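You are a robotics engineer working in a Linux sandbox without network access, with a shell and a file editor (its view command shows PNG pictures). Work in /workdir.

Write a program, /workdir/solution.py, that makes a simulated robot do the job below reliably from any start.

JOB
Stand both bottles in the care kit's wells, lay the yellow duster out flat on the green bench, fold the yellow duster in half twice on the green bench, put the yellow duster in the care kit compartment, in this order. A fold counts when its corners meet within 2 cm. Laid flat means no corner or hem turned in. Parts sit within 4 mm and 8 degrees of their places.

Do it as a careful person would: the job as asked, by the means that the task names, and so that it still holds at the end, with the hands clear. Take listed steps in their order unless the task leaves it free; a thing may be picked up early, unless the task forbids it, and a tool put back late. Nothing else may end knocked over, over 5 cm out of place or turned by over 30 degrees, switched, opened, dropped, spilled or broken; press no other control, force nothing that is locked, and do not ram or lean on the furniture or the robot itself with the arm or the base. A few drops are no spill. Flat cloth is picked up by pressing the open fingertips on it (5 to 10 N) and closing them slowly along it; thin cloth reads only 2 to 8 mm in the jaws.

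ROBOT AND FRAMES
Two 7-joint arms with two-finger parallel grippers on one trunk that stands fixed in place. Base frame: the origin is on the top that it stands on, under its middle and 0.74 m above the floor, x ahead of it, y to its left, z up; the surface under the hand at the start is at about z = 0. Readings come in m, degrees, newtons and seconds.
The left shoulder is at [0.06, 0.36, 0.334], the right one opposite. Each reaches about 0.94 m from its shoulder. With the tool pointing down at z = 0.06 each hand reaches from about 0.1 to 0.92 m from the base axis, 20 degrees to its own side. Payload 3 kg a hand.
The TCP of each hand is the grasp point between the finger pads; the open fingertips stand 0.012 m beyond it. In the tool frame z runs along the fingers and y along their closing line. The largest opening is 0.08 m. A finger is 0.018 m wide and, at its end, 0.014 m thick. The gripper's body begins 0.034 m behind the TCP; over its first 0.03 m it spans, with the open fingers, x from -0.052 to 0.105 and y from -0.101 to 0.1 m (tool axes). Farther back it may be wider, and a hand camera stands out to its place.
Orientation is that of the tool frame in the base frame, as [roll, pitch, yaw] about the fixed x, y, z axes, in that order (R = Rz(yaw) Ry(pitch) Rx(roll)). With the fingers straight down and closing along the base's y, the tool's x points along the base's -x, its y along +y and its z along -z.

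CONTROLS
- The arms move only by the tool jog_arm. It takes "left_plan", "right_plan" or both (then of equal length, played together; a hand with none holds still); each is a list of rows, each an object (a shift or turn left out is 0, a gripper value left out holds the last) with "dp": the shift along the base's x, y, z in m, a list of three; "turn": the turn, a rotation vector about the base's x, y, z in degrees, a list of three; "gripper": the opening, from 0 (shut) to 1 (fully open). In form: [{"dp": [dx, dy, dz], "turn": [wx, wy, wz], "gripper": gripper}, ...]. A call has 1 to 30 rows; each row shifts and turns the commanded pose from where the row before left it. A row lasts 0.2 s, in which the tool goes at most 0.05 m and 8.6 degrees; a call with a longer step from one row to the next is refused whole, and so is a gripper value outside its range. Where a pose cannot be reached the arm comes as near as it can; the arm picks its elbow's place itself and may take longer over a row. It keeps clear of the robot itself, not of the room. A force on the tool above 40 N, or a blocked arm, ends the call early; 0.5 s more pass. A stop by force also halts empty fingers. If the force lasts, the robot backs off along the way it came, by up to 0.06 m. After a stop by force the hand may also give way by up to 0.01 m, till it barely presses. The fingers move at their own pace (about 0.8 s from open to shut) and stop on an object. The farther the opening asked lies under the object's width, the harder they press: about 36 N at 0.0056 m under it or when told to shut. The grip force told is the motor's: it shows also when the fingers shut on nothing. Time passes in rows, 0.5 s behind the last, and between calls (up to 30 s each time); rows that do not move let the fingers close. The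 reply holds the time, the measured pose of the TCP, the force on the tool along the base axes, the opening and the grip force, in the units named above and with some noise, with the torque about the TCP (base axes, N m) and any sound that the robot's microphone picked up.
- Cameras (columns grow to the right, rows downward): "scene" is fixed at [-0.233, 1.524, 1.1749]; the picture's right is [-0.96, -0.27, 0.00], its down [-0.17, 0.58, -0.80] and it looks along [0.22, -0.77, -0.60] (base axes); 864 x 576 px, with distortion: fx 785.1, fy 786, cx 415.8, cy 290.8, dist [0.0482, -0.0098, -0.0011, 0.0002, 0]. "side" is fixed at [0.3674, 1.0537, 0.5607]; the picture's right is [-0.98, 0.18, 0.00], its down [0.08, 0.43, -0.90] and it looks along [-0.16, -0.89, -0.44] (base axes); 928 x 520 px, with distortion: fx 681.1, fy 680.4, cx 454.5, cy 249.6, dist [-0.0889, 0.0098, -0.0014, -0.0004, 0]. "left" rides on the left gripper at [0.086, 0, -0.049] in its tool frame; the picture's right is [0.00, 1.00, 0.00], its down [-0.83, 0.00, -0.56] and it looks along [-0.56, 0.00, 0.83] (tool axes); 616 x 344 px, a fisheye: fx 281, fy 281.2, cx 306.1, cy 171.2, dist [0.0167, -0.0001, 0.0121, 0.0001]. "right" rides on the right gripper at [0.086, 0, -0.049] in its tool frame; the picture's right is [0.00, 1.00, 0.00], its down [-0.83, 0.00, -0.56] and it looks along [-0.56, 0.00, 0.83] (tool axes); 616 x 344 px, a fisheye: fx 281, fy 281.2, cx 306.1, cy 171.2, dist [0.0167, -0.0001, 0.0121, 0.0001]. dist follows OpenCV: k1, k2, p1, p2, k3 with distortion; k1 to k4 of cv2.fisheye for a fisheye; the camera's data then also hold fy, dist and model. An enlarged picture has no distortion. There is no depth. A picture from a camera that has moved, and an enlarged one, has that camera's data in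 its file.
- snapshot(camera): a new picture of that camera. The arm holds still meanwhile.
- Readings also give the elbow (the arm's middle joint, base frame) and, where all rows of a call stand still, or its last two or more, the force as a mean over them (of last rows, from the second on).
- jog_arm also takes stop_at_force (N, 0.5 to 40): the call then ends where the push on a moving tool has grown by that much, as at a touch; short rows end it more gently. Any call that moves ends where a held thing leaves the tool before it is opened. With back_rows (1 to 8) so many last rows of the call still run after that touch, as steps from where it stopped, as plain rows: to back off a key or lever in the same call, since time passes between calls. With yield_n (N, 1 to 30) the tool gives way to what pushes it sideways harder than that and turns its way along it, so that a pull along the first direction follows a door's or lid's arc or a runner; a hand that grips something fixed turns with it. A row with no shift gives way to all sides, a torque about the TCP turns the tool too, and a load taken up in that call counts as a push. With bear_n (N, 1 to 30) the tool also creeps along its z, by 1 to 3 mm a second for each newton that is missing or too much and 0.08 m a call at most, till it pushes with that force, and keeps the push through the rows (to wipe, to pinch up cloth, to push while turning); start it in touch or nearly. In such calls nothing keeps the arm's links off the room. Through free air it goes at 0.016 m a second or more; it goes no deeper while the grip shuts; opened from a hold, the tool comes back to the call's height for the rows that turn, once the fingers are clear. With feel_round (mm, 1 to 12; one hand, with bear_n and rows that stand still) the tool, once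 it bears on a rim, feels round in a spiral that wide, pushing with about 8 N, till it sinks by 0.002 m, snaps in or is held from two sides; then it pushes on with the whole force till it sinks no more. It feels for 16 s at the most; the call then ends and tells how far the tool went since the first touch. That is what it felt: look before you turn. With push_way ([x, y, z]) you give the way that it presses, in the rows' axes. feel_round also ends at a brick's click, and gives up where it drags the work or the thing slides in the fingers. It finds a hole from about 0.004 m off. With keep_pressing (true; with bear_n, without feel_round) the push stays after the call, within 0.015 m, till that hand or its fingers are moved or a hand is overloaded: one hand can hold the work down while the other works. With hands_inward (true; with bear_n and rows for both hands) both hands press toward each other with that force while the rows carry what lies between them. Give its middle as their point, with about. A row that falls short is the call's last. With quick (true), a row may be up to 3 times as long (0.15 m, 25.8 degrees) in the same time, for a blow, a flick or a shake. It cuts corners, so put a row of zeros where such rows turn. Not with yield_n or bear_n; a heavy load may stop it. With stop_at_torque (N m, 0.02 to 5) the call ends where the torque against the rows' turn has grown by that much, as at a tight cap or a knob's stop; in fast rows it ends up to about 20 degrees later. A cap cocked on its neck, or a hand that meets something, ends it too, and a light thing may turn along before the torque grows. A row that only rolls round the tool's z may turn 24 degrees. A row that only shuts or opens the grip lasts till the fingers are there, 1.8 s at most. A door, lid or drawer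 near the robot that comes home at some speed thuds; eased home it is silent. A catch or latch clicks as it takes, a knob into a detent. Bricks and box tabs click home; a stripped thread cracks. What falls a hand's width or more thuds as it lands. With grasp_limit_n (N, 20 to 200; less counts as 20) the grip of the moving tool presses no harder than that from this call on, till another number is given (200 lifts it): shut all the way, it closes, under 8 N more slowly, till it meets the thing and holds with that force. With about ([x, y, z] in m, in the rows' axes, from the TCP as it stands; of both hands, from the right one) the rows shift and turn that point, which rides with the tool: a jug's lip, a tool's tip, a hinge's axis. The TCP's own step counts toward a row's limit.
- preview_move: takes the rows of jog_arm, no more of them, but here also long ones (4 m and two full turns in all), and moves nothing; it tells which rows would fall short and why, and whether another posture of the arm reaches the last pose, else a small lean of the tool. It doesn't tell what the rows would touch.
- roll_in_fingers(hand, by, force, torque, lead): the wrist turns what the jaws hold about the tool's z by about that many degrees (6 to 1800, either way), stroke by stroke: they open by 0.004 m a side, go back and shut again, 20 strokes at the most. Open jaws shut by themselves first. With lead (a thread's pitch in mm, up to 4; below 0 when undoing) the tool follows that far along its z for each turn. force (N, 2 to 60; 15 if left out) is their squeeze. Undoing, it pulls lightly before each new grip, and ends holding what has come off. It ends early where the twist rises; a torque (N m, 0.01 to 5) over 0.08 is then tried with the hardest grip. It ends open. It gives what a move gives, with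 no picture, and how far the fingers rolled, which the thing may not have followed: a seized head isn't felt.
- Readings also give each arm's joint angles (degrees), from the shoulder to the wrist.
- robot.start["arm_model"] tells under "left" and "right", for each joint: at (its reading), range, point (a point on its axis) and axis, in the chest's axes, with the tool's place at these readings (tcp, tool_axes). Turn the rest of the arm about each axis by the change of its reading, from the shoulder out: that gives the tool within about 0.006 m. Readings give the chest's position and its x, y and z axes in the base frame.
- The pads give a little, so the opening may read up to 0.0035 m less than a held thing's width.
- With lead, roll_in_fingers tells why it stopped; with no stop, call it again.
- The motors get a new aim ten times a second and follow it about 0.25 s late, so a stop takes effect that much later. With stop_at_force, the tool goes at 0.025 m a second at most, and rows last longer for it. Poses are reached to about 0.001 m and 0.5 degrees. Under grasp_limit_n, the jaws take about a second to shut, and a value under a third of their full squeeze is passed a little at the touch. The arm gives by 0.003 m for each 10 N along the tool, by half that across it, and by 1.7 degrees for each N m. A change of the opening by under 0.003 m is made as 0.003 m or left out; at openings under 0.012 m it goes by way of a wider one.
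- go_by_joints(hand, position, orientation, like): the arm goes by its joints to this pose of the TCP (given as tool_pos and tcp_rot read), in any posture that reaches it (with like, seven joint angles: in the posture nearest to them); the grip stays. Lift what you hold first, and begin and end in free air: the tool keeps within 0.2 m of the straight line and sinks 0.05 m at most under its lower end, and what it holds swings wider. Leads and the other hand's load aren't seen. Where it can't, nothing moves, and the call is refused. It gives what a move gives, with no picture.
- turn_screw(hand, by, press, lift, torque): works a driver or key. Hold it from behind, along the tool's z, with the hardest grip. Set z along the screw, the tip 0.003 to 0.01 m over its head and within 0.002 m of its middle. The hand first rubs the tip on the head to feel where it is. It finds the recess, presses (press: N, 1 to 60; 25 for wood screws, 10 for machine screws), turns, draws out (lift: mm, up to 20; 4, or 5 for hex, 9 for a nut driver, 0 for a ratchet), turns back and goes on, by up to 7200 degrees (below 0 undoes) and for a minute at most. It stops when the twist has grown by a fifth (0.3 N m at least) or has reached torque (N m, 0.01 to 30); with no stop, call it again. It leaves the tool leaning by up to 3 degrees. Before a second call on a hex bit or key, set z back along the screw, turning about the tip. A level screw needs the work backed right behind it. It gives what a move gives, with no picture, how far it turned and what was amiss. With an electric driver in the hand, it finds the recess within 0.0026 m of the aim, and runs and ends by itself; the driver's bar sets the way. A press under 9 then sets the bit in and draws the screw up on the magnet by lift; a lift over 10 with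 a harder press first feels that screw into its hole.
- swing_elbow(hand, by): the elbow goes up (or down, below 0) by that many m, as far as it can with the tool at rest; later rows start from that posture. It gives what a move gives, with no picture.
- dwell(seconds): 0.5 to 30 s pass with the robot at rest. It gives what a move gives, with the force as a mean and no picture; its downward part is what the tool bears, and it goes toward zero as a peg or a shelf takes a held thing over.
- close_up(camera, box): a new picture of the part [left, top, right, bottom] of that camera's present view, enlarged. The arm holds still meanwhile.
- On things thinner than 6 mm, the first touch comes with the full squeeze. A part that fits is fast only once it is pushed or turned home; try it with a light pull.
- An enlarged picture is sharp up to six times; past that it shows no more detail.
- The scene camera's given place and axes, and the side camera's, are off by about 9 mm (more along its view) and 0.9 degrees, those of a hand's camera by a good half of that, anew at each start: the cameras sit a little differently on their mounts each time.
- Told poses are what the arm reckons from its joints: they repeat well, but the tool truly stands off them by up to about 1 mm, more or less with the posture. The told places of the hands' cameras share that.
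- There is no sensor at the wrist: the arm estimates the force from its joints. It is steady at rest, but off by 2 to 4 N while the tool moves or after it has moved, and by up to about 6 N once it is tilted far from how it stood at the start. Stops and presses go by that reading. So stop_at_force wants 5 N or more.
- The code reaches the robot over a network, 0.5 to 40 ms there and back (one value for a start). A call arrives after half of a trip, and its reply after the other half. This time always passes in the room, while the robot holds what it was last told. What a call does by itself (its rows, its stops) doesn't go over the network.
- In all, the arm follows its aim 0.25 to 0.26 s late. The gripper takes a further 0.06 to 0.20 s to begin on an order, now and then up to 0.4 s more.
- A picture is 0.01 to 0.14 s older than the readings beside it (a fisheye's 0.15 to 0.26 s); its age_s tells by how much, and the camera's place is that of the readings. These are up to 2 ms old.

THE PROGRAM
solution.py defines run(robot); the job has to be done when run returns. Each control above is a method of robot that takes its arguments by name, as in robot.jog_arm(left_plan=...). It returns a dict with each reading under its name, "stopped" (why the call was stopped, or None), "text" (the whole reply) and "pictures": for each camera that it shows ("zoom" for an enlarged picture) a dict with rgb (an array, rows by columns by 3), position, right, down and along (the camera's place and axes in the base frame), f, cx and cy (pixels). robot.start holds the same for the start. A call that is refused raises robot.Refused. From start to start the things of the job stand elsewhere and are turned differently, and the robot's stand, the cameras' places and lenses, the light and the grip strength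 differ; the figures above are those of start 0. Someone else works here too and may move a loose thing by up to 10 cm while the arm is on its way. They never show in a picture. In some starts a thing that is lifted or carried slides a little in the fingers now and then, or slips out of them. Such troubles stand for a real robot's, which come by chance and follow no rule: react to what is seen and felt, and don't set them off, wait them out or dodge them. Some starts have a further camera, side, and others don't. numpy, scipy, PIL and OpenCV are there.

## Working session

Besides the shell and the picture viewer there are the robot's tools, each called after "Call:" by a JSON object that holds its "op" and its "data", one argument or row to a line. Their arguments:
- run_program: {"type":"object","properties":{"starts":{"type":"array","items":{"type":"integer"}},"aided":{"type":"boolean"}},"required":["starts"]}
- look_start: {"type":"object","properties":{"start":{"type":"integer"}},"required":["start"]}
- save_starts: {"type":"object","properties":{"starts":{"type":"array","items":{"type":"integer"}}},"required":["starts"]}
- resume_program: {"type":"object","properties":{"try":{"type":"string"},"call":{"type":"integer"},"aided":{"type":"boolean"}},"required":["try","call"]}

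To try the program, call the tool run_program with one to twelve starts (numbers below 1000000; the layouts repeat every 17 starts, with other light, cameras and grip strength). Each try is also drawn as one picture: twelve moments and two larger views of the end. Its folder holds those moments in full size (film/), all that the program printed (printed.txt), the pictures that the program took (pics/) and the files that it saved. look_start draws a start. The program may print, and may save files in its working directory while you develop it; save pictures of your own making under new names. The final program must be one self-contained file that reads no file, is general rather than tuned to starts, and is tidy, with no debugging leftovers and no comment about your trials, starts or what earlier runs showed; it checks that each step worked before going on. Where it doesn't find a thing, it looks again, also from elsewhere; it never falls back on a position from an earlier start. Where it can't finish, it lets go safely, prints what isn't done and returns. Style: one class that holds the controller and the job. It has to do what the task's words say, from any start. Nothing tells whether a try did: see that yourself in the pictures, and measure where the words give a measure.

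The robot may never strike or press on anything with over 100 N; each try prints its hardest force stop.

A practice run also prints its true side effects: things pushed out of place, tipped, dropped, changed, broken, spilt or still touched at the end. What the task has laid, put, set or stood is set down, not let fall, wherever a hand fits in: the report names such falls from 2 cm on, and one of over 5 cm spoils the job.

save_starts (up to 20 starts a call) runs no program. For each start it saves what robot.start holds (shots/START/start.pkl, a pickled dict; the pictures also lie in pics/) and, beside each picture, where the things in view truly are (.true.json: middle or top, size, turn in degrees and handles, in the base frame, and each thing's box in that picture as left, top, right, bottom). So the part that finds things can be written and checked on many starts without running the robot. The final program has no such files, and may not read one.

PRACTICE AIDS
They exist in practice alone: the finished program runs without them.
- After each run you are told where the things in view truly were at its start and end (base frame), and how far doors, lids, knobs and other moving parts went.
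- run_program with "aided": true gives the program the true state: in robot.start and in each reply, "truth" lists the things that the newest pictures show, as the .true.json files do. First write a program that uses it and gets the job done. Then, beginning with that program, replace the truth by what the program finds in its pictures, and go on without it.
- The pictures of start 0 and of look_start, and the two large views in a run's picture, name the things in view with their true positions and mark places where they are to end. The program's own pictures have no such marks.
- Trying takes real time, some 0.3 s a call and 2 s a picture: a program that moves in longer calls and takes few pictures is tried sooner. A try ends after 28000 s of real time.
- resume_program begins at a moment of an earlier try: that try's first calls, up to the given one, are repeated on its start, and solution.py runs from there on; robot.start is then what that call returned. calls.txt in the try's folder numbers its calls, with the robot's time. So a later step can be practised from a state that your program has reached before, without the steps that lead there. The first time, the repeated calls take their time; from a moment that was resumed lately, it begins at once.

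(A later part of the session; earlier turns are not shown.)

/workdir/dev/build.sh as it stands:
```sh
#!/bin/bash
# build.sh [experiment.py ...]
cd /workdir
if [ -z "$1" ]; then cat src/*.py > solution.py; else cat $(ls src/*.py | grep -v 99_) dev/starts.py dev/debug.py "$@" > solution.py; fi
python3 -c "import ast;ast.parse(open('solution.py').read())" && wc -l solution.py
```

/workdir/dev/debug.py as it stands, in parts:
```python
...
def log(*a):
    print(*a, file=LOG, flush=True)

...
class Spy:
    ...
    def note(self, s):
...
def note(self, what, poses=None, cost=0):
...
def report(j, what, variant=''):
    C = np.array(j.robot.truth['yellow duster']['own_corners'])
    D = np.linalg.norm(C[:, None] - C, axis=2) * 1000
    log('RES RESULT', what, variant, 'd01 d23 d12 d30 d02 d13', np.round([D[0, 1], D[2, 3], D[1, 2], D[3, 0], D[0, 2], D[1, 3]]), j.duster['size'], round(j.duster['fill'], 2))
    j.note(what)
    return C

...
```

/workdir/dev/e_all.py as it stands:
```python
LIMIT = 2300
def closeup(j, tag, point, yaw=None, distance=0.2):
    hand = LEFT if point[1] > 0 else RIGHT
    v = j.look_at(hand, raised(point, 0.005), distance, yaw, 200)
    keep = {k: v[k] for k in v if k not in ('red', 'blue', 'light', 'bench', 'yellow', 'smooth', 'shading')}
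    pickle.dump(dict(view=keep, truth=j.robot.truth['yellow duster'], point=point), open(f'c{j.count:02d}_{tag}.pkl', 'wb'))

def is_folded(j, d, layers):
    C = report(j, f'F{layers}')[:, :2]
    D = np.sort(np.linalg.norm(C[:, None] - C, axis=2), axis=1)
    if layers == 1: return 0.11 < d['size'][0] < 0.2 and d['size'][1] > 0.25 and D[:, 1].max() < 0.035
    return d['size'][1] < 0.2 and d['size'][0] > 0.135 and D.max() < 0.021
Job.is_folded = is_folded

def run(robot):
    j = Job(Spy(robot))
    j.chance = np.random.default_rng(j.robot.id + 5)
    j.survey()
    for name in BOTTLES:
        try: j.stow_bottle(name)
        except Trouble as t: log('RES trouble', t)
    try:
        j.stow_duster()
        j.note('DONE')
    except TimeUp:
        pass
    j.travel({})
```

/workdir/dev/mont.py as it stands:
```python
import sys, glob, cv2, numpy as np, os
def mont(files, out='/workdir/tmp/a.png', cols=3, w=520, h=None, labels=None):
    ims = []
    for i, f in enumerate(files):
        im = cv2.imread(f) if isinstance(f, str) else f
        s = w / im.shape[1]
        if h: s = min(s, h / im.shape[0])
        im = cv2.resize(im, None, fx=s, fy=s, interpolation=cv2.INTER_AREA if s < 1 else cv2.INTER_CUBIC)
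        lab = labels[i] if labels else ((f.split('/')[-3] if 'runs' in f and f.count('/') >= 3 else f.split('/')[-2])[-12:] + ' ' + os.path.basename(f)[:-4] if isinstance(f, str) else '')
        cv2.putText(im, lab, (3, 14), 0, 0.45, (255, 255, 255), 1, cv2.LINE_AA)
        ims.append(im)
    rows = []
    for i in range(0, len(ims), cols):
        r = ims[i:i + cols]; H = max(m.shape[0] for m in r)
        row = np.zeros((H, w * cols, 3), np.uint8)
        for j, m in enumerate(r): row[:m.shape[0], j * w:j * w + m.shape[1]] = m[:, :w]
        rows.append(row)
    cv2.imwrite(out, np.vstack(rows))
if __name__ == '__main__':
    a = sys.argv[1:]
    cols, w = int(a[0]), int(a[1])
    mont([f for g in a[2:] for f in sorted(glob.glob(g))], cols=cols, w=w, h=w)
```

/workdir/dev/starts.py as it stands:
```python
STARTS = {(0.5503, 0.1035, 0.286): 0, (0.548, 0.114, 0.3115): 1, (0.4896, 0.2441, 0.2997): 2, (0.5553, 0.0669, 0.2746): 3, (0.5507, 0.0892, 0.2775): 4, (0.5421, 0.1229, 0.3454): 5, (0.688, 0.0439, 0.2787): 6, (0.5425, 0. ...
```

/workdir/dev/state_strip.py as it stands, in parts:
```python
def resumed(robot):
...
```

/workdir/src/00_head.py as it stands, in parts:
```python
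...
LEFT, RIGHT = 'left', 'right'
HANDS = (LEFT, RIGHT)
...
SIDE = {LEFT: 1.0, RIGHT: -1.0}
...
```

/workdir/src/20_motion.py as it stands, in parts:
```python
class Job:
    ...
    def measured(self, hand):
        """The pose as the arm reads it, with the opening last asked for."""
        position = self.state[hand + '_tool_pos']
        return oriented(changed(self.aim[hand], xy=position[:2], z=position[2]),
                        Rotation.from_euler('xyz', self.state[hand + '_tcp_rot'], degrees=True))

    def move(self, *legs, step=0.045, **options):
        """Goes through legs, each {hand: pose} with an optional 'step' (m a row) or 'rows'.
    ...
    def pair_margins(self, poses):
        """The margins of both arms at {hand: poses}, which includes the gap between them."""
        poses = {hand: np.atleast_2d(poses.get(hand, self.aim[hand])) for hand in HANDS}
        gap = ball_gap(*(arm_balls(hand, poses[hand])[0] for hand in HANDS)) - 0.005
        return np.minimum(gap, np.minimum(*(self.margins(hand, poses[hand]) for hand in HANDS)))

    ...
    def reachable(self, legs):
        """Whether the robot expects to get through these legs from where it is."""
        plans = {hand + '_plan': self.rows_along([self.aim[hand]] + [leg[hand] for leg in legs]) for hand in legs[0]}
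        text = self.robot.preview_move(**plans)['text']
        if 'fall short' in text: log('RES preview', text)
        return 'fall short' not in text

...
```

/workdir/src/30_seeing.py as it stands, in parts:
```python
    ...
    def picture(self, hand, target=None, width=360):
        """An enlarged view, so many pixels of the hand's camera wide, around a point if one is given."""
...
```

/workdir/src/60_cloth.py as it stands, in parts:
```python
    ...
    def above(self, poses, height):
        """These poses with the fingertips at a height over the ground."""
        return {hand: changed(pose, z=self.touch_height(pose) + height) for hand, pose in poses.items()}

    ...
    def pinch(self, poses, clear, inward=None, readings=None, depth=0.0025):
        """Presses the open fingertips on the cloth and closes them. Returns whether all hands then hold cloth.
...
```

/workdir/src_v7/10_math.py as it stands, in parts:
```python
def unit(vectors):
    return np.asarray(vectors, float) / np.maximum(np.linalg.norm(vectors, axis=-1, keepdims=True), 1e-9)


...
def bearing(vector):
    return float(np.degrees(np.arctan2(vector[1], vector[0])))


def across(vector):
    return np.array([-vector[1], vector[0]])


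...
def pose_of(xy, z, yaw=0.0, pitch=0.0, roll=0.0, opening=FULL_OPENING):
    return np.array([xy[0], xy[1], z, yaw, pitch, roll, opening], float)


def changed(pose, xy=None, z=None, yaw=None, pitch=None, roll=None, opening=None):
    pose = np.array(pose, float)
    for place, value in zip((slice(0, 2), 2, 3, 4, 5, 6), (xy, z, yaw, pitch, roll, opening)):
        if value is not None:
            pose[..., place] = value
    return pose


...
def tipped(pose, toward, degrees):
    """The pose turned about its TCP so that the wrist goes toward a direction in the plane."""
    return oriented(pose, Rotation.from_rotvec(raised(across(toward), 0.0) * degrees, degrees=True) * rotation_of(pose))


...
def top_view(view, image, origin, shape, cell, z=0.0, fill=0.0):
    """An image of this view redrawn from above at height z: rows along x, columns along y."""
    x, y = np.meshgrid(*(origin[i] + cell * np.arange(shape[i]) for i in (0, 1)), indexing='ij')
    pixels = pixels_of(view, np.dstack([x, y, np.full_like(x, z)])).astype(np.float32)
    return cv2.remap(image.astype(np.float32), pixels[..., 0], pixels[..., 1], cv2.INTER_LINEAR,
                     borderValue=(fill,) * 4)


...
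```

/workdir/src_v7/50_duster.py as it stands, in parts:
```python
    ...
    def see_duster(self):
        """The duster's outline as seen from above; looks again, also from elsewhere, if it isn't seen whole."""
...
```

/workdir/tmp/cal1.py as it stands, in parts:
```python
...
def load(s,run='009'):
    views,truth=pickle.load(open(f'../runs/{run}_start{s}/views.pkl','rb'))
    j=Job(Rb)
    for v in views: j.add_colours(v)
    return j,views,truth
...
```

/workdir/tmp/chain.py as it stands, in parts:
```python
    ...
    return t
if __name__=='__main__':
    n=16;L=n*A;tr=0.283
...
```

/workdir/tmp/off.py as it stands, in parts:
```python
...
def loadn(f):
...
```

```bash
cd /workdir && for r in 041 042 043 044 069 070 071 072; do echo $r $(stat -c '%w' runs/${r}_start13/log.txt | cut -c12-19) $(stat -c '%y' runs/${r}_start13/log.txt | cut -c12-19) $(grep -h "RESULT" runs/${r}_start13/log.txt | tail -1 | cut -c1-110) $(grep -o "rt=[0-9]*" runs/${r}_start13/log.txt | tail -1); done; cat tmp/off.py | cut -c1-200; cat tmp/zs.py | cut -c1-200; sed -n 1,110p src/30_seeing.py
```

```text
041 17:30:08 17:31:53 RES RESULT F2 d01 d23 d12 d30 d02 d13 [ 6. 33. 6. 27. 8. 33.] [0.16 0.165] 0.94 rt=103
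042 17:32:32 17:34:28 RES RESULT F2 d01 d23 d12 d30 d02 d13 [ 4. 21. 3. 19. 5. 20.] [0.162 0.165] 0.95 rt=114
043 17:35:12 17:37:12 RES RESULT F2 d01 d23 d12 d30 d02 d13 [ 3. 31. 7. 38. 10. 35.] [0.166 0.17 ] 0.91 rt=119
044 17:54:28 17:57:47 RES RESULT F2 d01 d23 d12 d30 d02 d13 [ 3. 27. 8. 31. 9. 33.] [0.164 0.169] 0.93 rt=197
069 00:18:12 00:20:04 rt=112
070 00:25:27 00:29:10 RES RESULT strip d01 d23 d12 d30 d02 d13 [230. 194. 38. 7. 199. 226.] [0.156 0.314] 0.79 rt=221
071 00:31:43 00:34:09 RES RESULT strip d01 d23 d12 d30 d02 d13 [231. 218. 36. 14. 205. 244.] [0.16 0.321] 0.84 rt=145
072 00:38:36 01:05:31 RES RESULT PUT d01 d23 d12 d30 d02 d13 [17. 7. 12. 5. 11. 13.] [0.156 0.168] 0.76 rt=166
import sys,os,pickle,glob,time,numpy as np,cv2
os.chdir('/workdir/tmp'); sys.path[:0]=['/workdir','/workdir/dev']
import solution; from solution import *
from fake import Fake
from mont import mont
def loadn(f):
    d=pickle.load(open(f,'rb')); sid=int(f.split('start')[1].split('/')[0])
    st=pickle.load(open(f'/workdir/shots/{sid if sid<20 else 0}/start.pkl','rb'))
    j=Job(Spy(Fake(st))); j.trailing=None
    j.kit,j.bottles,j.walls,j.room,j.camera_error,j.bench_colour=d['kit'],d['bottles'],d['walls'],d['room'].astype(np.float32),d['err'],d['bench']
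    j.robot.truth['yellow duster']=d['truth']
    v=d['view']; j.add_colours(v); v['smooth'][v['hidden'],3]=0
    m=j.cloth_mask(v,0.001); o=max(cv2.findContours(m,cv2.RETR_EXTERNAL,cv2.CHAIN_APPROX_NONE)[0],key=len); o=MAP_ORIGIN+0.001*o[:,0,::-1]
    j.duster=j.described(v,o)
    j.aim={h:j.resting(h) for h in HANDS}
    for h in HANDS:
        j.robot.r.s[h+'_tool_pos']=j.aim[h][:3].tolist(); j.robot.r.s[h+'_tcp_rot']=rotation_of(j.aim[h]).as_euler('xyz',degrees=True).tolist()
    j.raise_elbows=lambda:None; j.duster_place=j.duster['middle']
    return j,j.duster,d
import sys,glob,pickle,numpy as np,re
np.set_printoptions(precision=0,suppress=True,linewidth=200)
for d in sorted(glob.glob('/workdir/runs/'+sys.argv[1]),key=lambda s:int(s.split('start')[1])):
    notes={int(m[1]):m[2] for m in re.finditer(r'RES note (\d+) (\w+)',open(d+'/log.txt').read())}
    print(d)
    for f in sorted(glob.glob(d+'/n*.pkl')):
        T=pickle.load(open(f,'rb'))['truth']; n=int(f[-6:-4])
        if T['lies_open']<0.7: continue
        C=np.array(T['own_corners'])*1000
        print('  ',n,notes.get(n),T['lies_open'],'top',T['top_z'],'z',C[:,2],'sides',np.linalg.norm(C-np.roll(C,-1,0),axis=1),'diag',np.linalg.norm(C[:2]-C[2:],axis=1), 'face', int(np.sign(np.cross(C[

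    # ------------------------------------------------------------------ seeing

    def picture(self, hand, target=None, width=360):
        """An enlarged view, so many pixels of the hand's camera wide, around a point if one is given."""
        camera = self.robot.start['pictures'][hand]
        size = np.array(camera['rgb'].shape[1::-1])
        middle = size * [0.5, 0.39]
        if target is not None:
            pose = self.measured(hand)
            rotation = rotation_of(pose)
            middle = pixels_of(dict(camera, place=pose[:3] + rotation.apply(CAMERA_MOUNT),
                                    axes=rotation.apply(CAMERA_AXES).T), target)
        middle = np.clip(middle, [width / 2, 40], size - [width / 2, 40])
        half = np.minimum(width / 2, np.minimum(middle, size - middle))
        box = [int(value) for value in (*(middle - half), *(middle + half))]
        view = self.robot.close_up(camera=hand, box=box)['pictures']['zoom']
        view = self.placed(dict(view, hand=hand), self.camera_error[hand])
        self.add_colours(view)
        self.hide_fingers(view)
        return view

    @staticmethod
    def placed(view, error):
        """The view with its camera's place and axes corrected by the mounting error."""
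        axes = np.array([view['right'], view['down'], view['along']], float).T
        return dict(view, place=np.array(view['position']) + axes @ error[:3],
                    axes=axes @ Rotation.from_rotvec(error[3:]).as_matrix())

    def add_colours(self, view):
        """Adds log redness, blueness and brightness, each measured against the green bench."""
        red, green, blue = np.moveaxis(np.log(blurred(view['rgb'], 0.8) + 4), 2, 0)
        colours = np.dstack([red - green, blue - green, green])
        lit = colours[::3, ::3].reshape(-1, 3)
        lit = lit[(lit[:, 2] > np.log(35)) & (lit[:, 1] < 0.05)]
        known = self.bench_colour.get(view['hand'])
        limit = np.percentile(lit[:, 0], 5) + 0.12 if known is None else known[0] + 0.12
        bench = lit[lit[:, 0] < limit]
        if known is None or len(bench) > 3000:
            self.bench_colour[view['hand']] = np.median(bench, axis=0)
        view['red'], view['blue'], view['light'] = np.moveaxis(colours - self.bench_colour[view['hand']], 2, 0)
        view['bench'] = (view['red'] < 0.14) & (np.abs(view['blue']) < 0.17) & (view['light'] > -1.2)
        view['yellow'] = (view['blue'] < -0.33) & (view['red'] > 0.15)
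        smooth = blurred(view['rgb'], 0.8) / np.exp(self.bench_colour[view['hand']][2])
        view['smooth'] = np.dstack([smooth, np.ones(smooth.shape[:2])]).astype(np.float32)

    def hide_fingers(self, view):
        """Marks the part of a view that the hand's own fingers may cover."""
        pose = self.measured(view['hand'])
        half = self.state[view['hand'] + '_opening'] / 2
        hidden = np.zeros(view['bench'].shape, np.uint8)
        for side in (-1, 1):
            corners = grid([-0.012, 0.012], side * (half + np.array([-0.002, 0.018])), [-0.04, 0.014])
            corners[:, 1] += side * 0.012 * (corners[:, 2] < 0) * (np.abs(corners[:, 1]) > half + 0.01)
            pixels = pixels_of(view, pose[:3] + rotation_of(pose).apply(corners))
            cv2.fillConvexPoly(hidden, cv2.convexHull(np.clip(pixels, -5000, 5000).astype(np.int32)), 1)
        view['hidden'] = hidden > 0
        view['smooth'][view['hidden'], 3] = 0

    def calibrate(self, views):
        """Finds how the hand cameras truly sit, so that the bench's grain agrees between views."""
        patch, search = 36, 12
        grains = []
        for view in views:
            grain = top_view(view, blurred(view['light'], 0.8), MAP_ORIGIN, MAP_SHAPE, MAP_CELL)
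            bench = top_view(view, view['bench'], MAP_ORIGIN, MAP_SHAPE, MAP_CELL) > 0.99
            bench = cv2.erode(bench.astype(np.uint8), disc(4)).astype(np.float32)
            grain = (grain - blurred(grain * bench, 3.5) / np.maximum(blurred(bench, 3.5), 1e-3)) * bench
            grains.append((np.clip(grain, -0.04, 0.04), cv2.blur(bench, (patch, patch), anchor=(0, 0)) > 0.85))
        matches = []
        for a, b in itertools.combinations(range(len(views)), 2):
            pairs = []
            for row, column in np.argwhere((grains[a][1] & grains[b][1])[::14, ::14]) * 14:
                around = grains[b][0][max(row - search, 0):row + patch + search,
                                      max(column - search, 0):column + patch + search]
                if around.shape != (patch + 2 * search,) * 2:
                    continue
                scores = cv2.matchTemplate(around, grains[a][0][row:row + patch, column:column + patch],
                                           cv2.TM_CCOEFF_NORMED)
                peak = peak_of(scores)
                if peak is not None and scores.max() > 0.33:
                    middle = np.array([row, column]) + (patch - 1) / 2
                    pairs.append([middle, middle + peak - search])
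            if len(pairs) > 3:
                points = np.pad(MAP_ORIGIN + MAP_CELL * np.array(pairs), ((0, 0), (0, 0), (0, 1)))
                matches.append([(views[i], pixels_of(views[i], points[:, k])) for k, i in enumerate((a, b))])
        spread = np.tile([0.003] * 3 + [0.005] * 3, 2)

        def misfit(scaled):
            error = dict(zip(HANDS, (scaled * spread).reshape(2, 6)))
            gaps = [np.subtract(*(on_level(self.placed(view, error[view['hand']]), pixels, 0.0)
                                  for view, pixels in match)).ravel() for match in matches]
            return np.concatenate([*gaps, scaled * 0.001])

        scaled = np.zeros(12)
        for tolerance in (0.004, 0.001):
            scaled = least_squares(misfit, scaled, loss='cauchy', f_scale=tolerance, diff_step=1e-3).x
        self.camera_error = dict(zip(HANDS, (scaled * spread).reshape(2, 6)))
        return [self.placed(view, self.camera_error[view['hand']]) for view in views]

    def kit_outline(self, cell):
        """The kit and a margin around it, as a polygon on the map in cells of this size."""
        outline = self.on_kit(SQUARE * (KIT_HALF + 0.02))
        return np.rint((outline - MAP_ORIGIN) / cell)[:, ::-1].astype(np.int32)

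    def map_bench(self, views):
        """Adds the bench that these views show to the map of free room."""
        for view in views:
            seen = top_view(view, view['bench'], MAP_ORIGIN, MAP_SHAPE, MAP_CELL) > 0.5
            self.free |= cv2.morphologyEx(seen.astype(np.uint8), cv2.MORPH_OPEN, disc(3))
```

```bash
cd /workdir && for r in 036 037 038 039 040 041 042 043 044 045 046; do echo $r $(grep -h "RES variant" runs/${r}_start13/log.txt | cut -c1-100) $(grep -h "RESULT" runs/${r}_start13/log.txt | tail -1 | cut -c38-110); done; grep -h "RES side" runs/041_start13/log.txt runs/042_start13/log.txt | cut -c1-190; ls runs/041_start13; python3 dev/mont.py 5 380 runs/041_start13/g*.jpg runs/041_start13/n0*.jpg runs/042_start13/g*.jpg runs/042_start13/n0*.jpg runs/043_start13/g*.jpg runs/043_start13/n0*.jpg
```

```text
036 RES variant {'w': 0.06, 'o': 0.007} 3 [25. 33. 6. 9. 28. 31.] [0.167 0.17 ] 0.9
037 RES variant {'w': 0.046, 'o': 0.006} 3 [98. 94. 5. 15. 98. 96.] [0.154 0.164] 0.77
038 RES variant {'w': 0.078, 'o': 0.007, 'i': 0.022} 3 [ 8. 47. 4. 41. 8. 49.] [0.16 0.163] 0.95
039 RES variant {'w': 0.078, 'o': 0.006, 'i': 0.018} 3 [38. 42. 4. 10. 38. 41.] [0.158 0.165] 0.93
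040 RES variant {'w': 0.072, 'o': 0.008, 'i': 0.026} 3 [ 4. 50. 2. 49. 3. 49.] [0.161 0.163] 0.95
041 RES variant {'w': 0.074, 'o': 0.0075, 'i': 0.025, 'step': 0.047, 'tip': 27} 3 [ 6. 33. 6. 27. 8. 33.] [0.16 0.165] 0.94
042 RES variant {'w': 0.074, 'o': 0.0075, 'i': 0.025, 'step': 0.024, 'tip': 27} 3 [ 4. 21. 3. 19. 5. 20.] [0.162 0.165] 0.95
043 RES variant {'w': 0.076, 'o': 0.007, 'i': 0.023, 'step': 0.047, 'tip': 12} 3 [ 3. 31. 7. 38. 10. 35.] [0.166 0.17 ] 0.91
044 RES variant {'slide': False, 'w': 0.05, 'o': 0.008, 'up': 0.052} 3 [ 3. 27. 8. 31. 9. 33.] [0.164 0.169] 0.93
045 RES variant {'slide': True, 'w': 0.05, 'o': 0.008, 'up': 0.066} 3 [29. 32. 5. 21. 26. 35.] [0.166 0.178] 0.9
046
RES side pinched [[133, -17, 1], [-124, -17, 1], [-125, -18, 5], [125, -20, 2]] 258 [ 0.399 -0.022  0.017] [0.0064, 0.0069] [array([33., -0., -7.]), array([17., 69.,  4.])] 37
RES side hang [[16, -22, 12], [-15, -18, 14], [-20, -22, 19], [17, -24, 24]] 37 [ 0.249 -0.023  0.155] [0.0069, 0.0064] [array([118.,  16.,  35.]), array([10., 51., 44.])] 65
RES side laid [[-120, -23, 1], [-126, -21, 1], [-126, -24, 6], [-94, -30, 1]] 33 [ 0.477 -0.023  0.039] [0.0069, 0.0064] [array([43., -2., 41.]), array([-1., 41., 50.])] 80
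RES side opened [[-165, -23, 1], [-171, -21, 1], [-171, -24, 6], [-139, -30, 1]] 33 [ 0.522 -0.023  0.04 ] [0.0239, 0.0235] [array([41., -3., 46.]), array([-2., 38., 55.])] 94
RES side pinched [[130, -17, 1], [-124, -15, 1], [-125, -16, 5], [125, -19, 3]] 255 [ 0.4   -0.023  0.017] [0.0062, 0.0074] [array([33., -0., -7.]), array([17., 70.,  4.])] 42
RES side hang [[-2, -19, 7], [-22, -16, 11], [-27, -20, 17], [9, -21, 17]] 36 [ 0.249 -0.023  0.152] [0.0078, 0.0074] [array([118.,  15.,  35.]), array([10., 52., 44.])] 72
RES side laid [[-126, -24, 1], [-126, -22, 3], [-127, -22, 7], [-108, -30, 1]] 21 [ 0.477 -0.022  0.037] [0.0078, 0.0074] [array([43., -1., 41.]), array([-1., 40., 50.])] 94
RES side opened [[-171, -24, 1], [-171, -21, 3], [-172, -22, 6], [-153, -30, 1]] 21 [ 0.522 -0.023  0.037] [0.0237, 0.0244] [array([41., -3., 46.]), array([-2., 38., 54.])] 107
calls.txt
film
film.png
g001_pinched.jpg
g002_hang.jpg
g003_laid.jpg
g004_opened.jpg
log.txt
n01.jpg
n01.pkl
pics
printed.txt
solution.py
```

View /workdir/tmp/a.png

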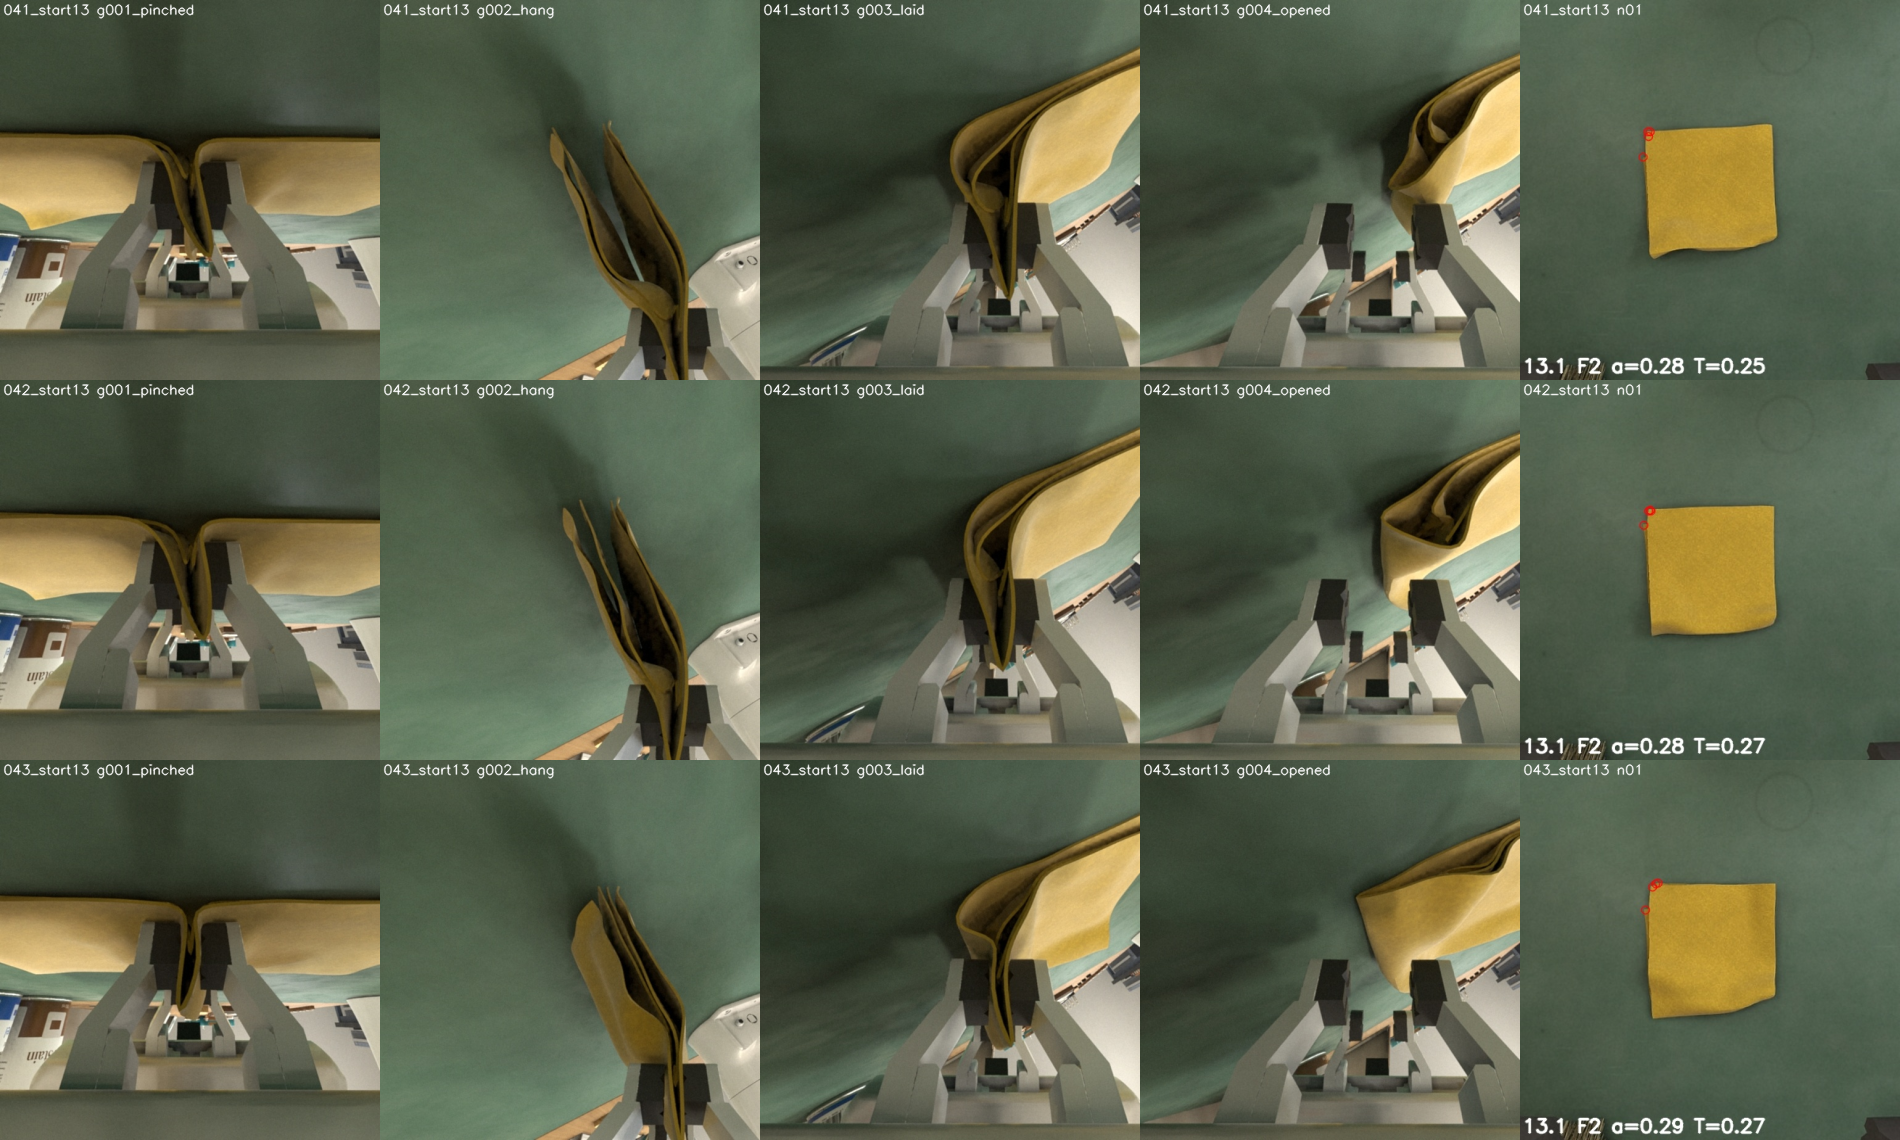

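```bash
cd /workdir && cp -r src src_v8 && python3 - <<'E'
import json,glob
for s in range(20):
    for f in glob.glob(f'shots/{s}/pics/*scene*.true.json'):
        d=json.load(open(f)); L=d if isinstance(d,list) else d.get('things',d)
        for t in L:
            if isinstance(t,dict) and 'duster' in t['name']: print(s,{k:t[k] for k in t if k in('size','side','flat_size','size_m')}, list(t) if s==0 else '')
E
grep -h "RESULT F1" runs/068_start*/log.txt | cut -c38-120
cat > dev/e_tmp.py <<'E'
def fold_mid(self, strip, crease, sign, opening=0.074, tip=12, inset=0.025):
    by_y = strip['quad'][np.argsort(-strip['quad'][:, 1])]
    ends = np.array([by_y[:2].mean(axis=0), by_y[2:].mean(axis=0)])
    aside = unit(ends[0] - ends[1]); forward = -across(aside) * sign
    points = [end - SIDE[hand] * aside * (0.016 if SIDE[hand] * crease[1] > 0 else inset) for hand, end in zip(HANDS, ends)]
    poses = {hand: pose_of(point, 0.014, bearing(aside) - 90 - 90 * SIDE[hand], -18, opening=opening) for hand, point in zip(HANDS, points)}
    length, ground = (strip['size'][1] - opening) / 2, 0.008
    travel = 1.25 * length + 0.05
    reach = 0.08
    stops = [(reach, 0.03, 0), (reach, 0.09, 0), (travel - 0.03, length + 0.035, 0), (travel, length + 0.035, 0), (travel, length + 0.016, 0), (travel - 0.07, length - 0.02, 0.4), (travel - 0.125, length - 0.065, 0.8), (travel - 0.155, 0.028, 1), (0.025, 0.014, 1), (0, 0.008, 1)]
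    legs = [{hand: tipped(changed(pose, pose[:2] + forward * (reach - short), 0.012 + height + ground, opening=0.0), forward, tip * share) for hand, pose in poses.items()} for short, height, share in stops]
    log('RES margins', self.pair_margins({h: [poses[h]] + [l[h] for l in legs] for h in HANDS}))
    self.note('fold2', poses, 0)
    self.travel(self.above(poses, 0.04))
    log('RES reachable', self.reachable([poses] + legs))
    self.pinch(poses, 0.016, depth=0.003)
    self.peeking = True
    side(self, 'pinched')
    self.move(*legs[:2], step=0.012); self.move(*legs[2:4], step=0.02)
    side(self, 'hang')
    self.move({**legs[4], 'step': 0.02}, {'rows': 3}, *legs[5:-1], step=0.1, quick=True)
    self.move(legs[-1], {'rows': 1}, step=0.02)
    side(self, 'laid')
    opened = [{hand: changed(pose, pose[:2] + forward * ahead, pose[2] + rise, opening=o) for hand, pose in legs[-1].items()} for ahead, rise, o in ((0.006, 0, 0.024), (0.048, 0.002, 0.024))]
    self.move(opened[0], {'rows': 2}, {**opened[1], 'step': 0.01})
    side(self, 'opened')
    self.move({h: tipped(changed(self.aim[h], z=0.11), forward, -tip) for h in HANDS})
    self.duster_place = np.mean(points, axis=0) + 0.03 * forward

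def side(j, tag, save=True, hand=RIGHT):
    j.peeks = getattr(j, 'peeks', 0) + 1
    j.move({h: j.aim[h] for h in HANDS}, {'rows': 1})
    p = j.measured(hand); q = p[:3].copy(); q[2] = q[2] / 2 if q[2] > 0.05 else 0.01
    v = j.picture(hand, q, 330)
    if save: cv2.imwrite(f'g{j.peeks:03d}_{tag}.jpg', v['rgb'][..., ::-1])
    C = np.array(j.robot.truth['yellow duster']['own_corners'])
    D = np.linalg.norm(C[:, None] - C, axis=2).max()
    log('RES side', tag, np.round((C - [p[0], p[1], 0]) * 1000).astype(int).tolist(), round(D * 1000), p[:3], [j.state[h + '_opening'] for h in HANDS], [np.round(j.state[h + '_joint angles'])[[2, 4, 5]] for h in HANDS], round(time.time() - j.robot.t0))

def run(robot):
    j = resumed(robot)
    d = j.see_duster(); C = report(j, 'before')
    crease = unit(d['middle'] - C[:, :2].mean(axis=0))
    fold_mid(j, d, crease, -1)
    d = j.see_duster(); report(j, 'F2')
E
dev/build.sh dev/state_strip.py dev/e_all.py dev/e_tmp.py
```

```text
0 {} ['name', 'centre', 'corners', 'top_z', 'own_corners', 'lies_open', 'box']
1 {} 
2 {} 
3 {} 
4 {} 
5 {} 
6 {} 
7 {} 
8 {} 
9 {} 
10 {} 
11 {} 
12 {} 
13 {} 
14 {} 
15 {} 
16 {} 
17 {} 
18 {} 
19 {} 
3 [ 66.   4. 286. 304. 307. 284.] [0.16 0.32] 0.95
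3 [316. 299.  21.  39. 335. 281.] [0.165 0.334] 0.93
3 [ 26.  13. 300. 314. 321. 294.] [0.161 0.324] 0.97
3 [ 24.  33. 306. 304. 318. 294.] [0.176 0.321] 0.97
3 [ 12.   8. 312. 317. 319. 310.] [0.162 0.324] 0.98
3 [ 40.  21. 301. 300. 314. 285.] [0.159 0.32 ] 0.94
3 [  9.   4. 312. 315. 318. 310.] [0.162 0.322] 0.96
3 [312. 315.   3.   8. 314. 313.] [0.163 0.323] 0.95
3 [314. 315.  17.  35. 297. 332.] [0.169 0.331] 0.91
1978 solution.py
```

Call:
{"op": "resume_program", "data": {
  "try": "022_start13",
  "call": 202,
  "aided": true
}}

```text
start 13: the program ran to its end; ended at 413 s after 34 calls; force stops 0; side effects: none; picture: runs/074_start13/film.png
truly, at the start (base frame, m): wooden care kit middle [0.302, -0.543, 0.015], turned -167.0 degrees; white polish bottle middle [0.425, -0.246, 0.057], turned 151.0 degrees; yellow oil bottle middle [0.258, -0.317, 0.049], turned -66.0 degrees; yellow duster middle [0.426, 0.201, 0.023], its own corners [[0.376, 0.192, 0.001], [0.466, 0.11, 0.001], [0.397, 0.157, 0.022], [0.382, 0.324, 0.001]], 18% lying open; green bench top [0.338, -0.09, 0.0], turned 90.0 degrees; care kit compartment top [0.333, -0.536, 0.005], turned -167.0 degrees; hand brush middle [0.67, -0.11, 0.039], turned -86.0 degrees; small enamel tin middle [0.675, 0.3, 0.036], turned -120.0 degrees; wood stain tin middle [0.66, 0.41, 0.059], turned -80.0 degrees
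truly, at the end (base frame, m): wooden care kit middle [0.304, -0.544, 0.015], turned -167.0 degrees; white polish bottle middle [0.217, -0.612, 0.062], turned 151.0 degrees; yellow oil bottle middle [0.196, -0.52, 0.054], turned -76.0 degrees; yellow duster middle [0.371, 0.032, 0.004], its own corners [[0.454, -0.042, 0.002], [0.443, -0.038, 0.001], [0.436, -0.044, 0.001], [0.45, -0.039, 0.004]], 27% lying open; green bench top [0.338, -0.09, 0.0], turned 90.0 degrees; care kit compartment top [0.335, -0.537, 0.005], turned -167.0 degrees; hand brush middle [0.67, -0.11, 0.039], turned -86.0 degrees
```

```bash
cd /workdir; grep -E "RES|!!" runs/074_start13/log.txt | cut -c1-220; python3 dev/mont.py 3 500 runs/074_start13/g*.jpg runs/074_start13/n0[23].jpg
```

```text
RES RESULT before  d01 d23 d12 d30 d02 d13 [318. 315.   5.   6. 319. 314.] [0.162 0.324] 0.97
RES note 1 before 0 0.568 0.52 call 3 rt 6
RES margins [-0.003 -0.003  0.003  0.032  0.035  0.032  0.001 -0.009 -0.003 -0.015 -0.06 ]
RES note 2 fold2 0 0.568 0.52 call 3 rt 6
RES reachable True
  !! stopped in row 1 (left hand): the arm was blocked (arm near the other arm); the commanded pose is now the measured one [] q=[-9.8, 23.7, 42.9, 154.4, 16.0, -1.4, -76.3] [41.1, 22.0, 8.2, 140.4, 63.9, 9.7, -104.4]
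  !! stopped in row 12 (left hand): the force on the tool changed by as much as was asked; the commanded pose now lies on the row's line, as far along as the tool got [] q=[-3.5, 31.0, 35.8, 152.0, 14.5, -6.7, -77.3] [41
  !! stopped in row 12 (right hand): the force on the tool changed by as much as was asked; the commanded pose now lies on the row's line, as far along as the tool got [] q=[-3.6, 31.0, 35.9, 152.1, 14.5, -6.7, -77.3] [1
RES pinch 0 {'left': (0.0053, 8.2, array([  0.399,   0.098, -89.717, -18.   ,   0.074])), 'right': (0.0051, 7.5, array([  0.4  ,  -0.021,  90.283, -18.   ,   0.074]))}
RES side pinched [[133, -20, 1], [-124, -14, 1], [-125, -16, 5], [125, -24, 1]] 258 [ 0.396 -0.021  0.02 ] [0.0053, 0.0051] [array([36., 14., -6.]), array([30., 47., -2.])] 109
RES side hang [[13, -26, 39], [-9, -18, 37], [-15, -20, 40], [23, -24, 49]] 39 [ 0.526 -0.021  0.179] [0.0053, 0.0048] [array([56.,  8., 28.]), array([14., 24., 30.])] 132
RES side laid [[134, -21, 2], [123, -18, 1], [116, -23, 1], [130, -19, 4]] 18 [ 0.32  -0.021  0.028] [0.0053, 0.0051] [array([ 23.,   7., -33.]), array([ 42.,  40., -31.])] 152
  !! None ['left hand out of reach, approached as far as the arm can: row 4 (row 4: joint 6 at its end (1 is at the shoulder); short by 0.009 m and 0.0 degrees)'] q=[26.6, 26.4, 15.8, 166.7, 1.4, -32.5, -53.3] [16.5, 36.
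RES side opened [[149, -20, 2], [138, -16, 1], [130, -22, 1], [145, -17, 4]] 18 [ 0.305 -0.022  0.028] [0.0244, 0.0242] [array([ 16.,   1., -32.]), array([ 43.,  40., -33.])] 161
RES RESULT F2  d01 d23 d12 d30 d02 d13 [12. 15.  9.  5. 18.  8.] [0.162 0.163] 0.97
RES note 3 F2 0 0.284 0.27 call 34 rt 176
```

View /workdir/tmp/a.png

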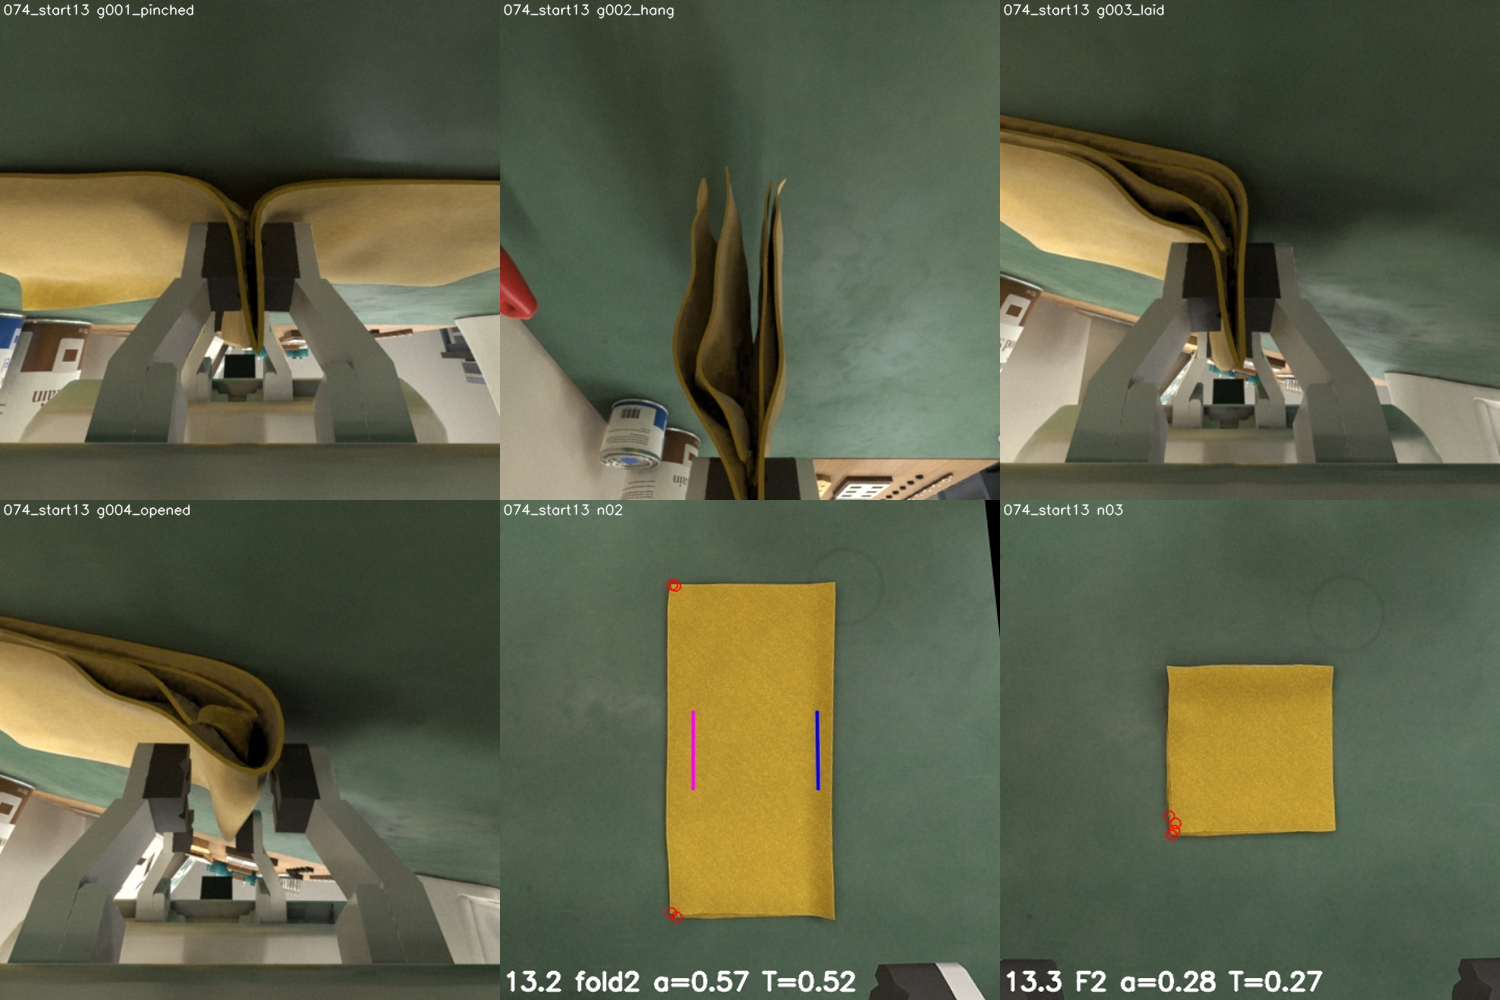

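```bash
cd /workdir && cat > tmp/hv.py <<'E'
import sys,re
from off import *
def hv(f,half=0.175,cell=0.0008,label=''):
    d=pickle.load(open(f,'rb')); v=d['view']; T=d['truth']; C=np.array(T['own_corners'])
    j,D,_=loadn(f); mid=D['middle']; o=mid-half; n=int(2*half/cell)
    im=top_view(v,v['rgb'],o,(n,n),cell,0.002); g=im[...,:2].mean(axis=2); m=np.median(g[n//2-30:n//2+30,n//2-30:n//2+30])
    im=np.clip((g/m-1)*330+150,0,255).astype(np.uint8); im=cv2.cvtColor(im,cv2.COLOR_GRAY2BGR)
    for k,c in enumerate(C):
        p=tuple(int(t) for t in ((c[:2]-o)/cell)[::-1]); cv2.circle(im,p,3,[(0,0,255),(0,255,0),(255,0,0),(255,0,255)][k],1,cv2.LINE_AA)
    cv2.putText(im,f.split('runs/')[1].replace('_start',' ')[:-4]+f" {T['lies_open']} z"+' '.join(str(int(z*1000)) for z in C[:,2]),(3,14),0,0.5,(0,255,255),1,cv2.LINE_AA)
    cv2.putText(im,label,(3,n-6),0,0.5,(0,255,255),1,cv2.LINE_AA)
    return im
def sheet(ims,cols):
    ims=ims+[0*ims[0]]*(-len(ims)%cols)
    cv2.imwrite('/workdir/tmp/a.png',np.vstack([np.hstack(ims[i:i+cols]) for i in range(0,len(ims),cols)]))
def notes(pat,what):
    for d in sorted(glob.glob('/workdir/runs/'+pat)):
        for m in re.finditer(r'RES note (\d+) (\w+)',open(d+'/log.txt').read()):
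            if m[2] in what: yield f'{d}/n{int(m[1]):02d}.pkl'
def gaps(f):
    C=np.array(pickle.load(open(f,'rb'))['truth']['own_corners']); return np.linalg.norm(C[:,None]-C,axis=2)*1000
if __name__=='__main__':
    ims=[]
    for f in notes('073_start*',['F1']):
        g=np.sort(gaps(f),axis=1)[:,1].max()
        if 19<g<100:
            n=int(f[-6:-4]); ims+=[hv(f[:-6]+f'{n-1:02d}.pkl'),hv(f,label=f'{g:.0f}')]
    sheet(ims,4)
E
cd tmp && python3 hv.py; cd ..; for s in 102 106 107 110; do awk '/note [0-9]+ fold1/{f=1} f&&/RES (pinch|fold1|stretch)|^ \[|RESULT/{print} /RESULT F1/{f=0}' runs/073_start$s/log.txt | cut -c1-170; done
```

```text
RES fold1 [0.39 0.03] [0. 1.] curling [[ 0.558 -0.162]
 [ 0.264  0.173]] laid [-1.  0.] 1.4524369848230851
RES pinch 0 {'left': (0.0027, 21.6, array([  0.423,   0.144, -92.854,  10.   ,   0.044])), 'right': (0.003, 2.1, array([ 0.409, -0.128, 87.146, 10.   ,  0.044]))}
RES stretch 0.273 0.289 [-4.9, -1.0, -0.1] [4.7, 1.0, -0.8]
RES RESULT F1  d01 d23 d12 d30 d02 d13 [314. 319.  10.  26. 304. 329.] [0.161 0.329] 0.94
RES fold1 [0.39 0.03] [0. 1.] curling [[ 0.611 -0.136]
 [ 0.311  0.178]] laid [-1.  0.] 1.4772849325409865
RES pinch 0 {'left': (0.0024, 44.2, array([  0.462,   0.161, -91.363,  10.   ,   0.044])), 'right': (0.0028, 10.7, array([ 0.456, -0.116, 88.637, 10.   ,  0.044]))}
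RES stretch 0.277 0.286 [-4.5, -2.4, 0.0] [3.6, -0.3, 0.0]
RES RESULT F1  d01 d23 d12 d30 d02 d13 [316. 317.  27.  15. 331. 301.] [0.163 0.33 ] 0.94
RES fold1 [0.39 0.03] [0. 1.] curling [[ 0.173 -0.028]
 [ 0.59   0.123]] laid [ 0.906 -0.423] 0.4232016754404583
RES pinch 0 {'left': (0.0028, 5.8, array([  0.504,  -0.013, -25.392,  10.   ,   0.044])), 'right': (0.0028, 7.3, array([  0.256,   0.104, 154.608,  10.   ,   0.044]))}
RES stretch 0.275 0.278 [-5.1, -0.7, 0.4] [2.9, -0.1, -0.3]
RES RESULT F1  d01 d23 d12 d30 d02 d13 [  7.   5. 314. 317. 318. 313.] [0.161 0.321] 0.97
RES fold1 [0.39 0.03] [0. 1.] curling [[ 0.201 -0.053]
 [ 0.61   0.117]] laid [ 0.906 -0.423] 0.3737492032006742
RES pinch 0 {'left': (0.0025, 26.3, array([  0.534,  -0.024, -22.425,   0.   ,   0.044])), 'right': (0.0023, 26.2, array([  0.276,   0.083, 157.575,  10.   ,   0.044]))}
RES stretch 0.279 0.278 [-2.6, -1.6, -0.7] [2.3, 1.5, -0.7]
RES RESULT F1  d01 d23 d12 d30 d02 d13 [ 23.   9. 311. 314. 321. 304.] [0.161 0.323] 0.97
RES fold1 [0.39 0.03] [0. 1.] curling [[ 0.252 -0.048]
 [ 0.676  0.094]] laid [ 0.906 -0.423] 0.43844613475871197
RES pinch 0 {'right': (0.0029, 6.0, array([  0.588,  -0.041, -26.307, -20.   ,   0.044])), 'left': (0.0031, 3.9, array([  0.337,   0.083, -26.307,  10.   ,   0.044]))}
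RES stretch 0.28 0.292 [5.7, -0.1, -1.7] [-4.2, 1.4, 0.7]
RES RESULT F1  d01 d23 d12 d30 d02 d13 [  8.   5. 317. 316. 318. 315.] [0.161 0.322] 0.97
RES fold1 [0.39 0.03] [0. 1.] curling [[ 0.25   0.181]
 [ 0.567 -0.128]] laid [-1.  0.] 1.5253797348402107
RES pinch 0 {'left': (0.0034, 4.0, array([  0.405,   0.165, -88.477,  20.   ,   0.044])), 'right': (0.0026, 29.7, array([ 0.413, -0.115, 91.523, 10.   ,  0.044]))}
RES stretch 0.28 0.289 [-2.1, -0.1, 0.1] [0.0, 1.4, -0.9]
RES RESULT F1  d01 d23 d12 d30 d02 d13 [ 25.   8. 314. 318. 313. 319.] [0.16  0.318] 0.94
```

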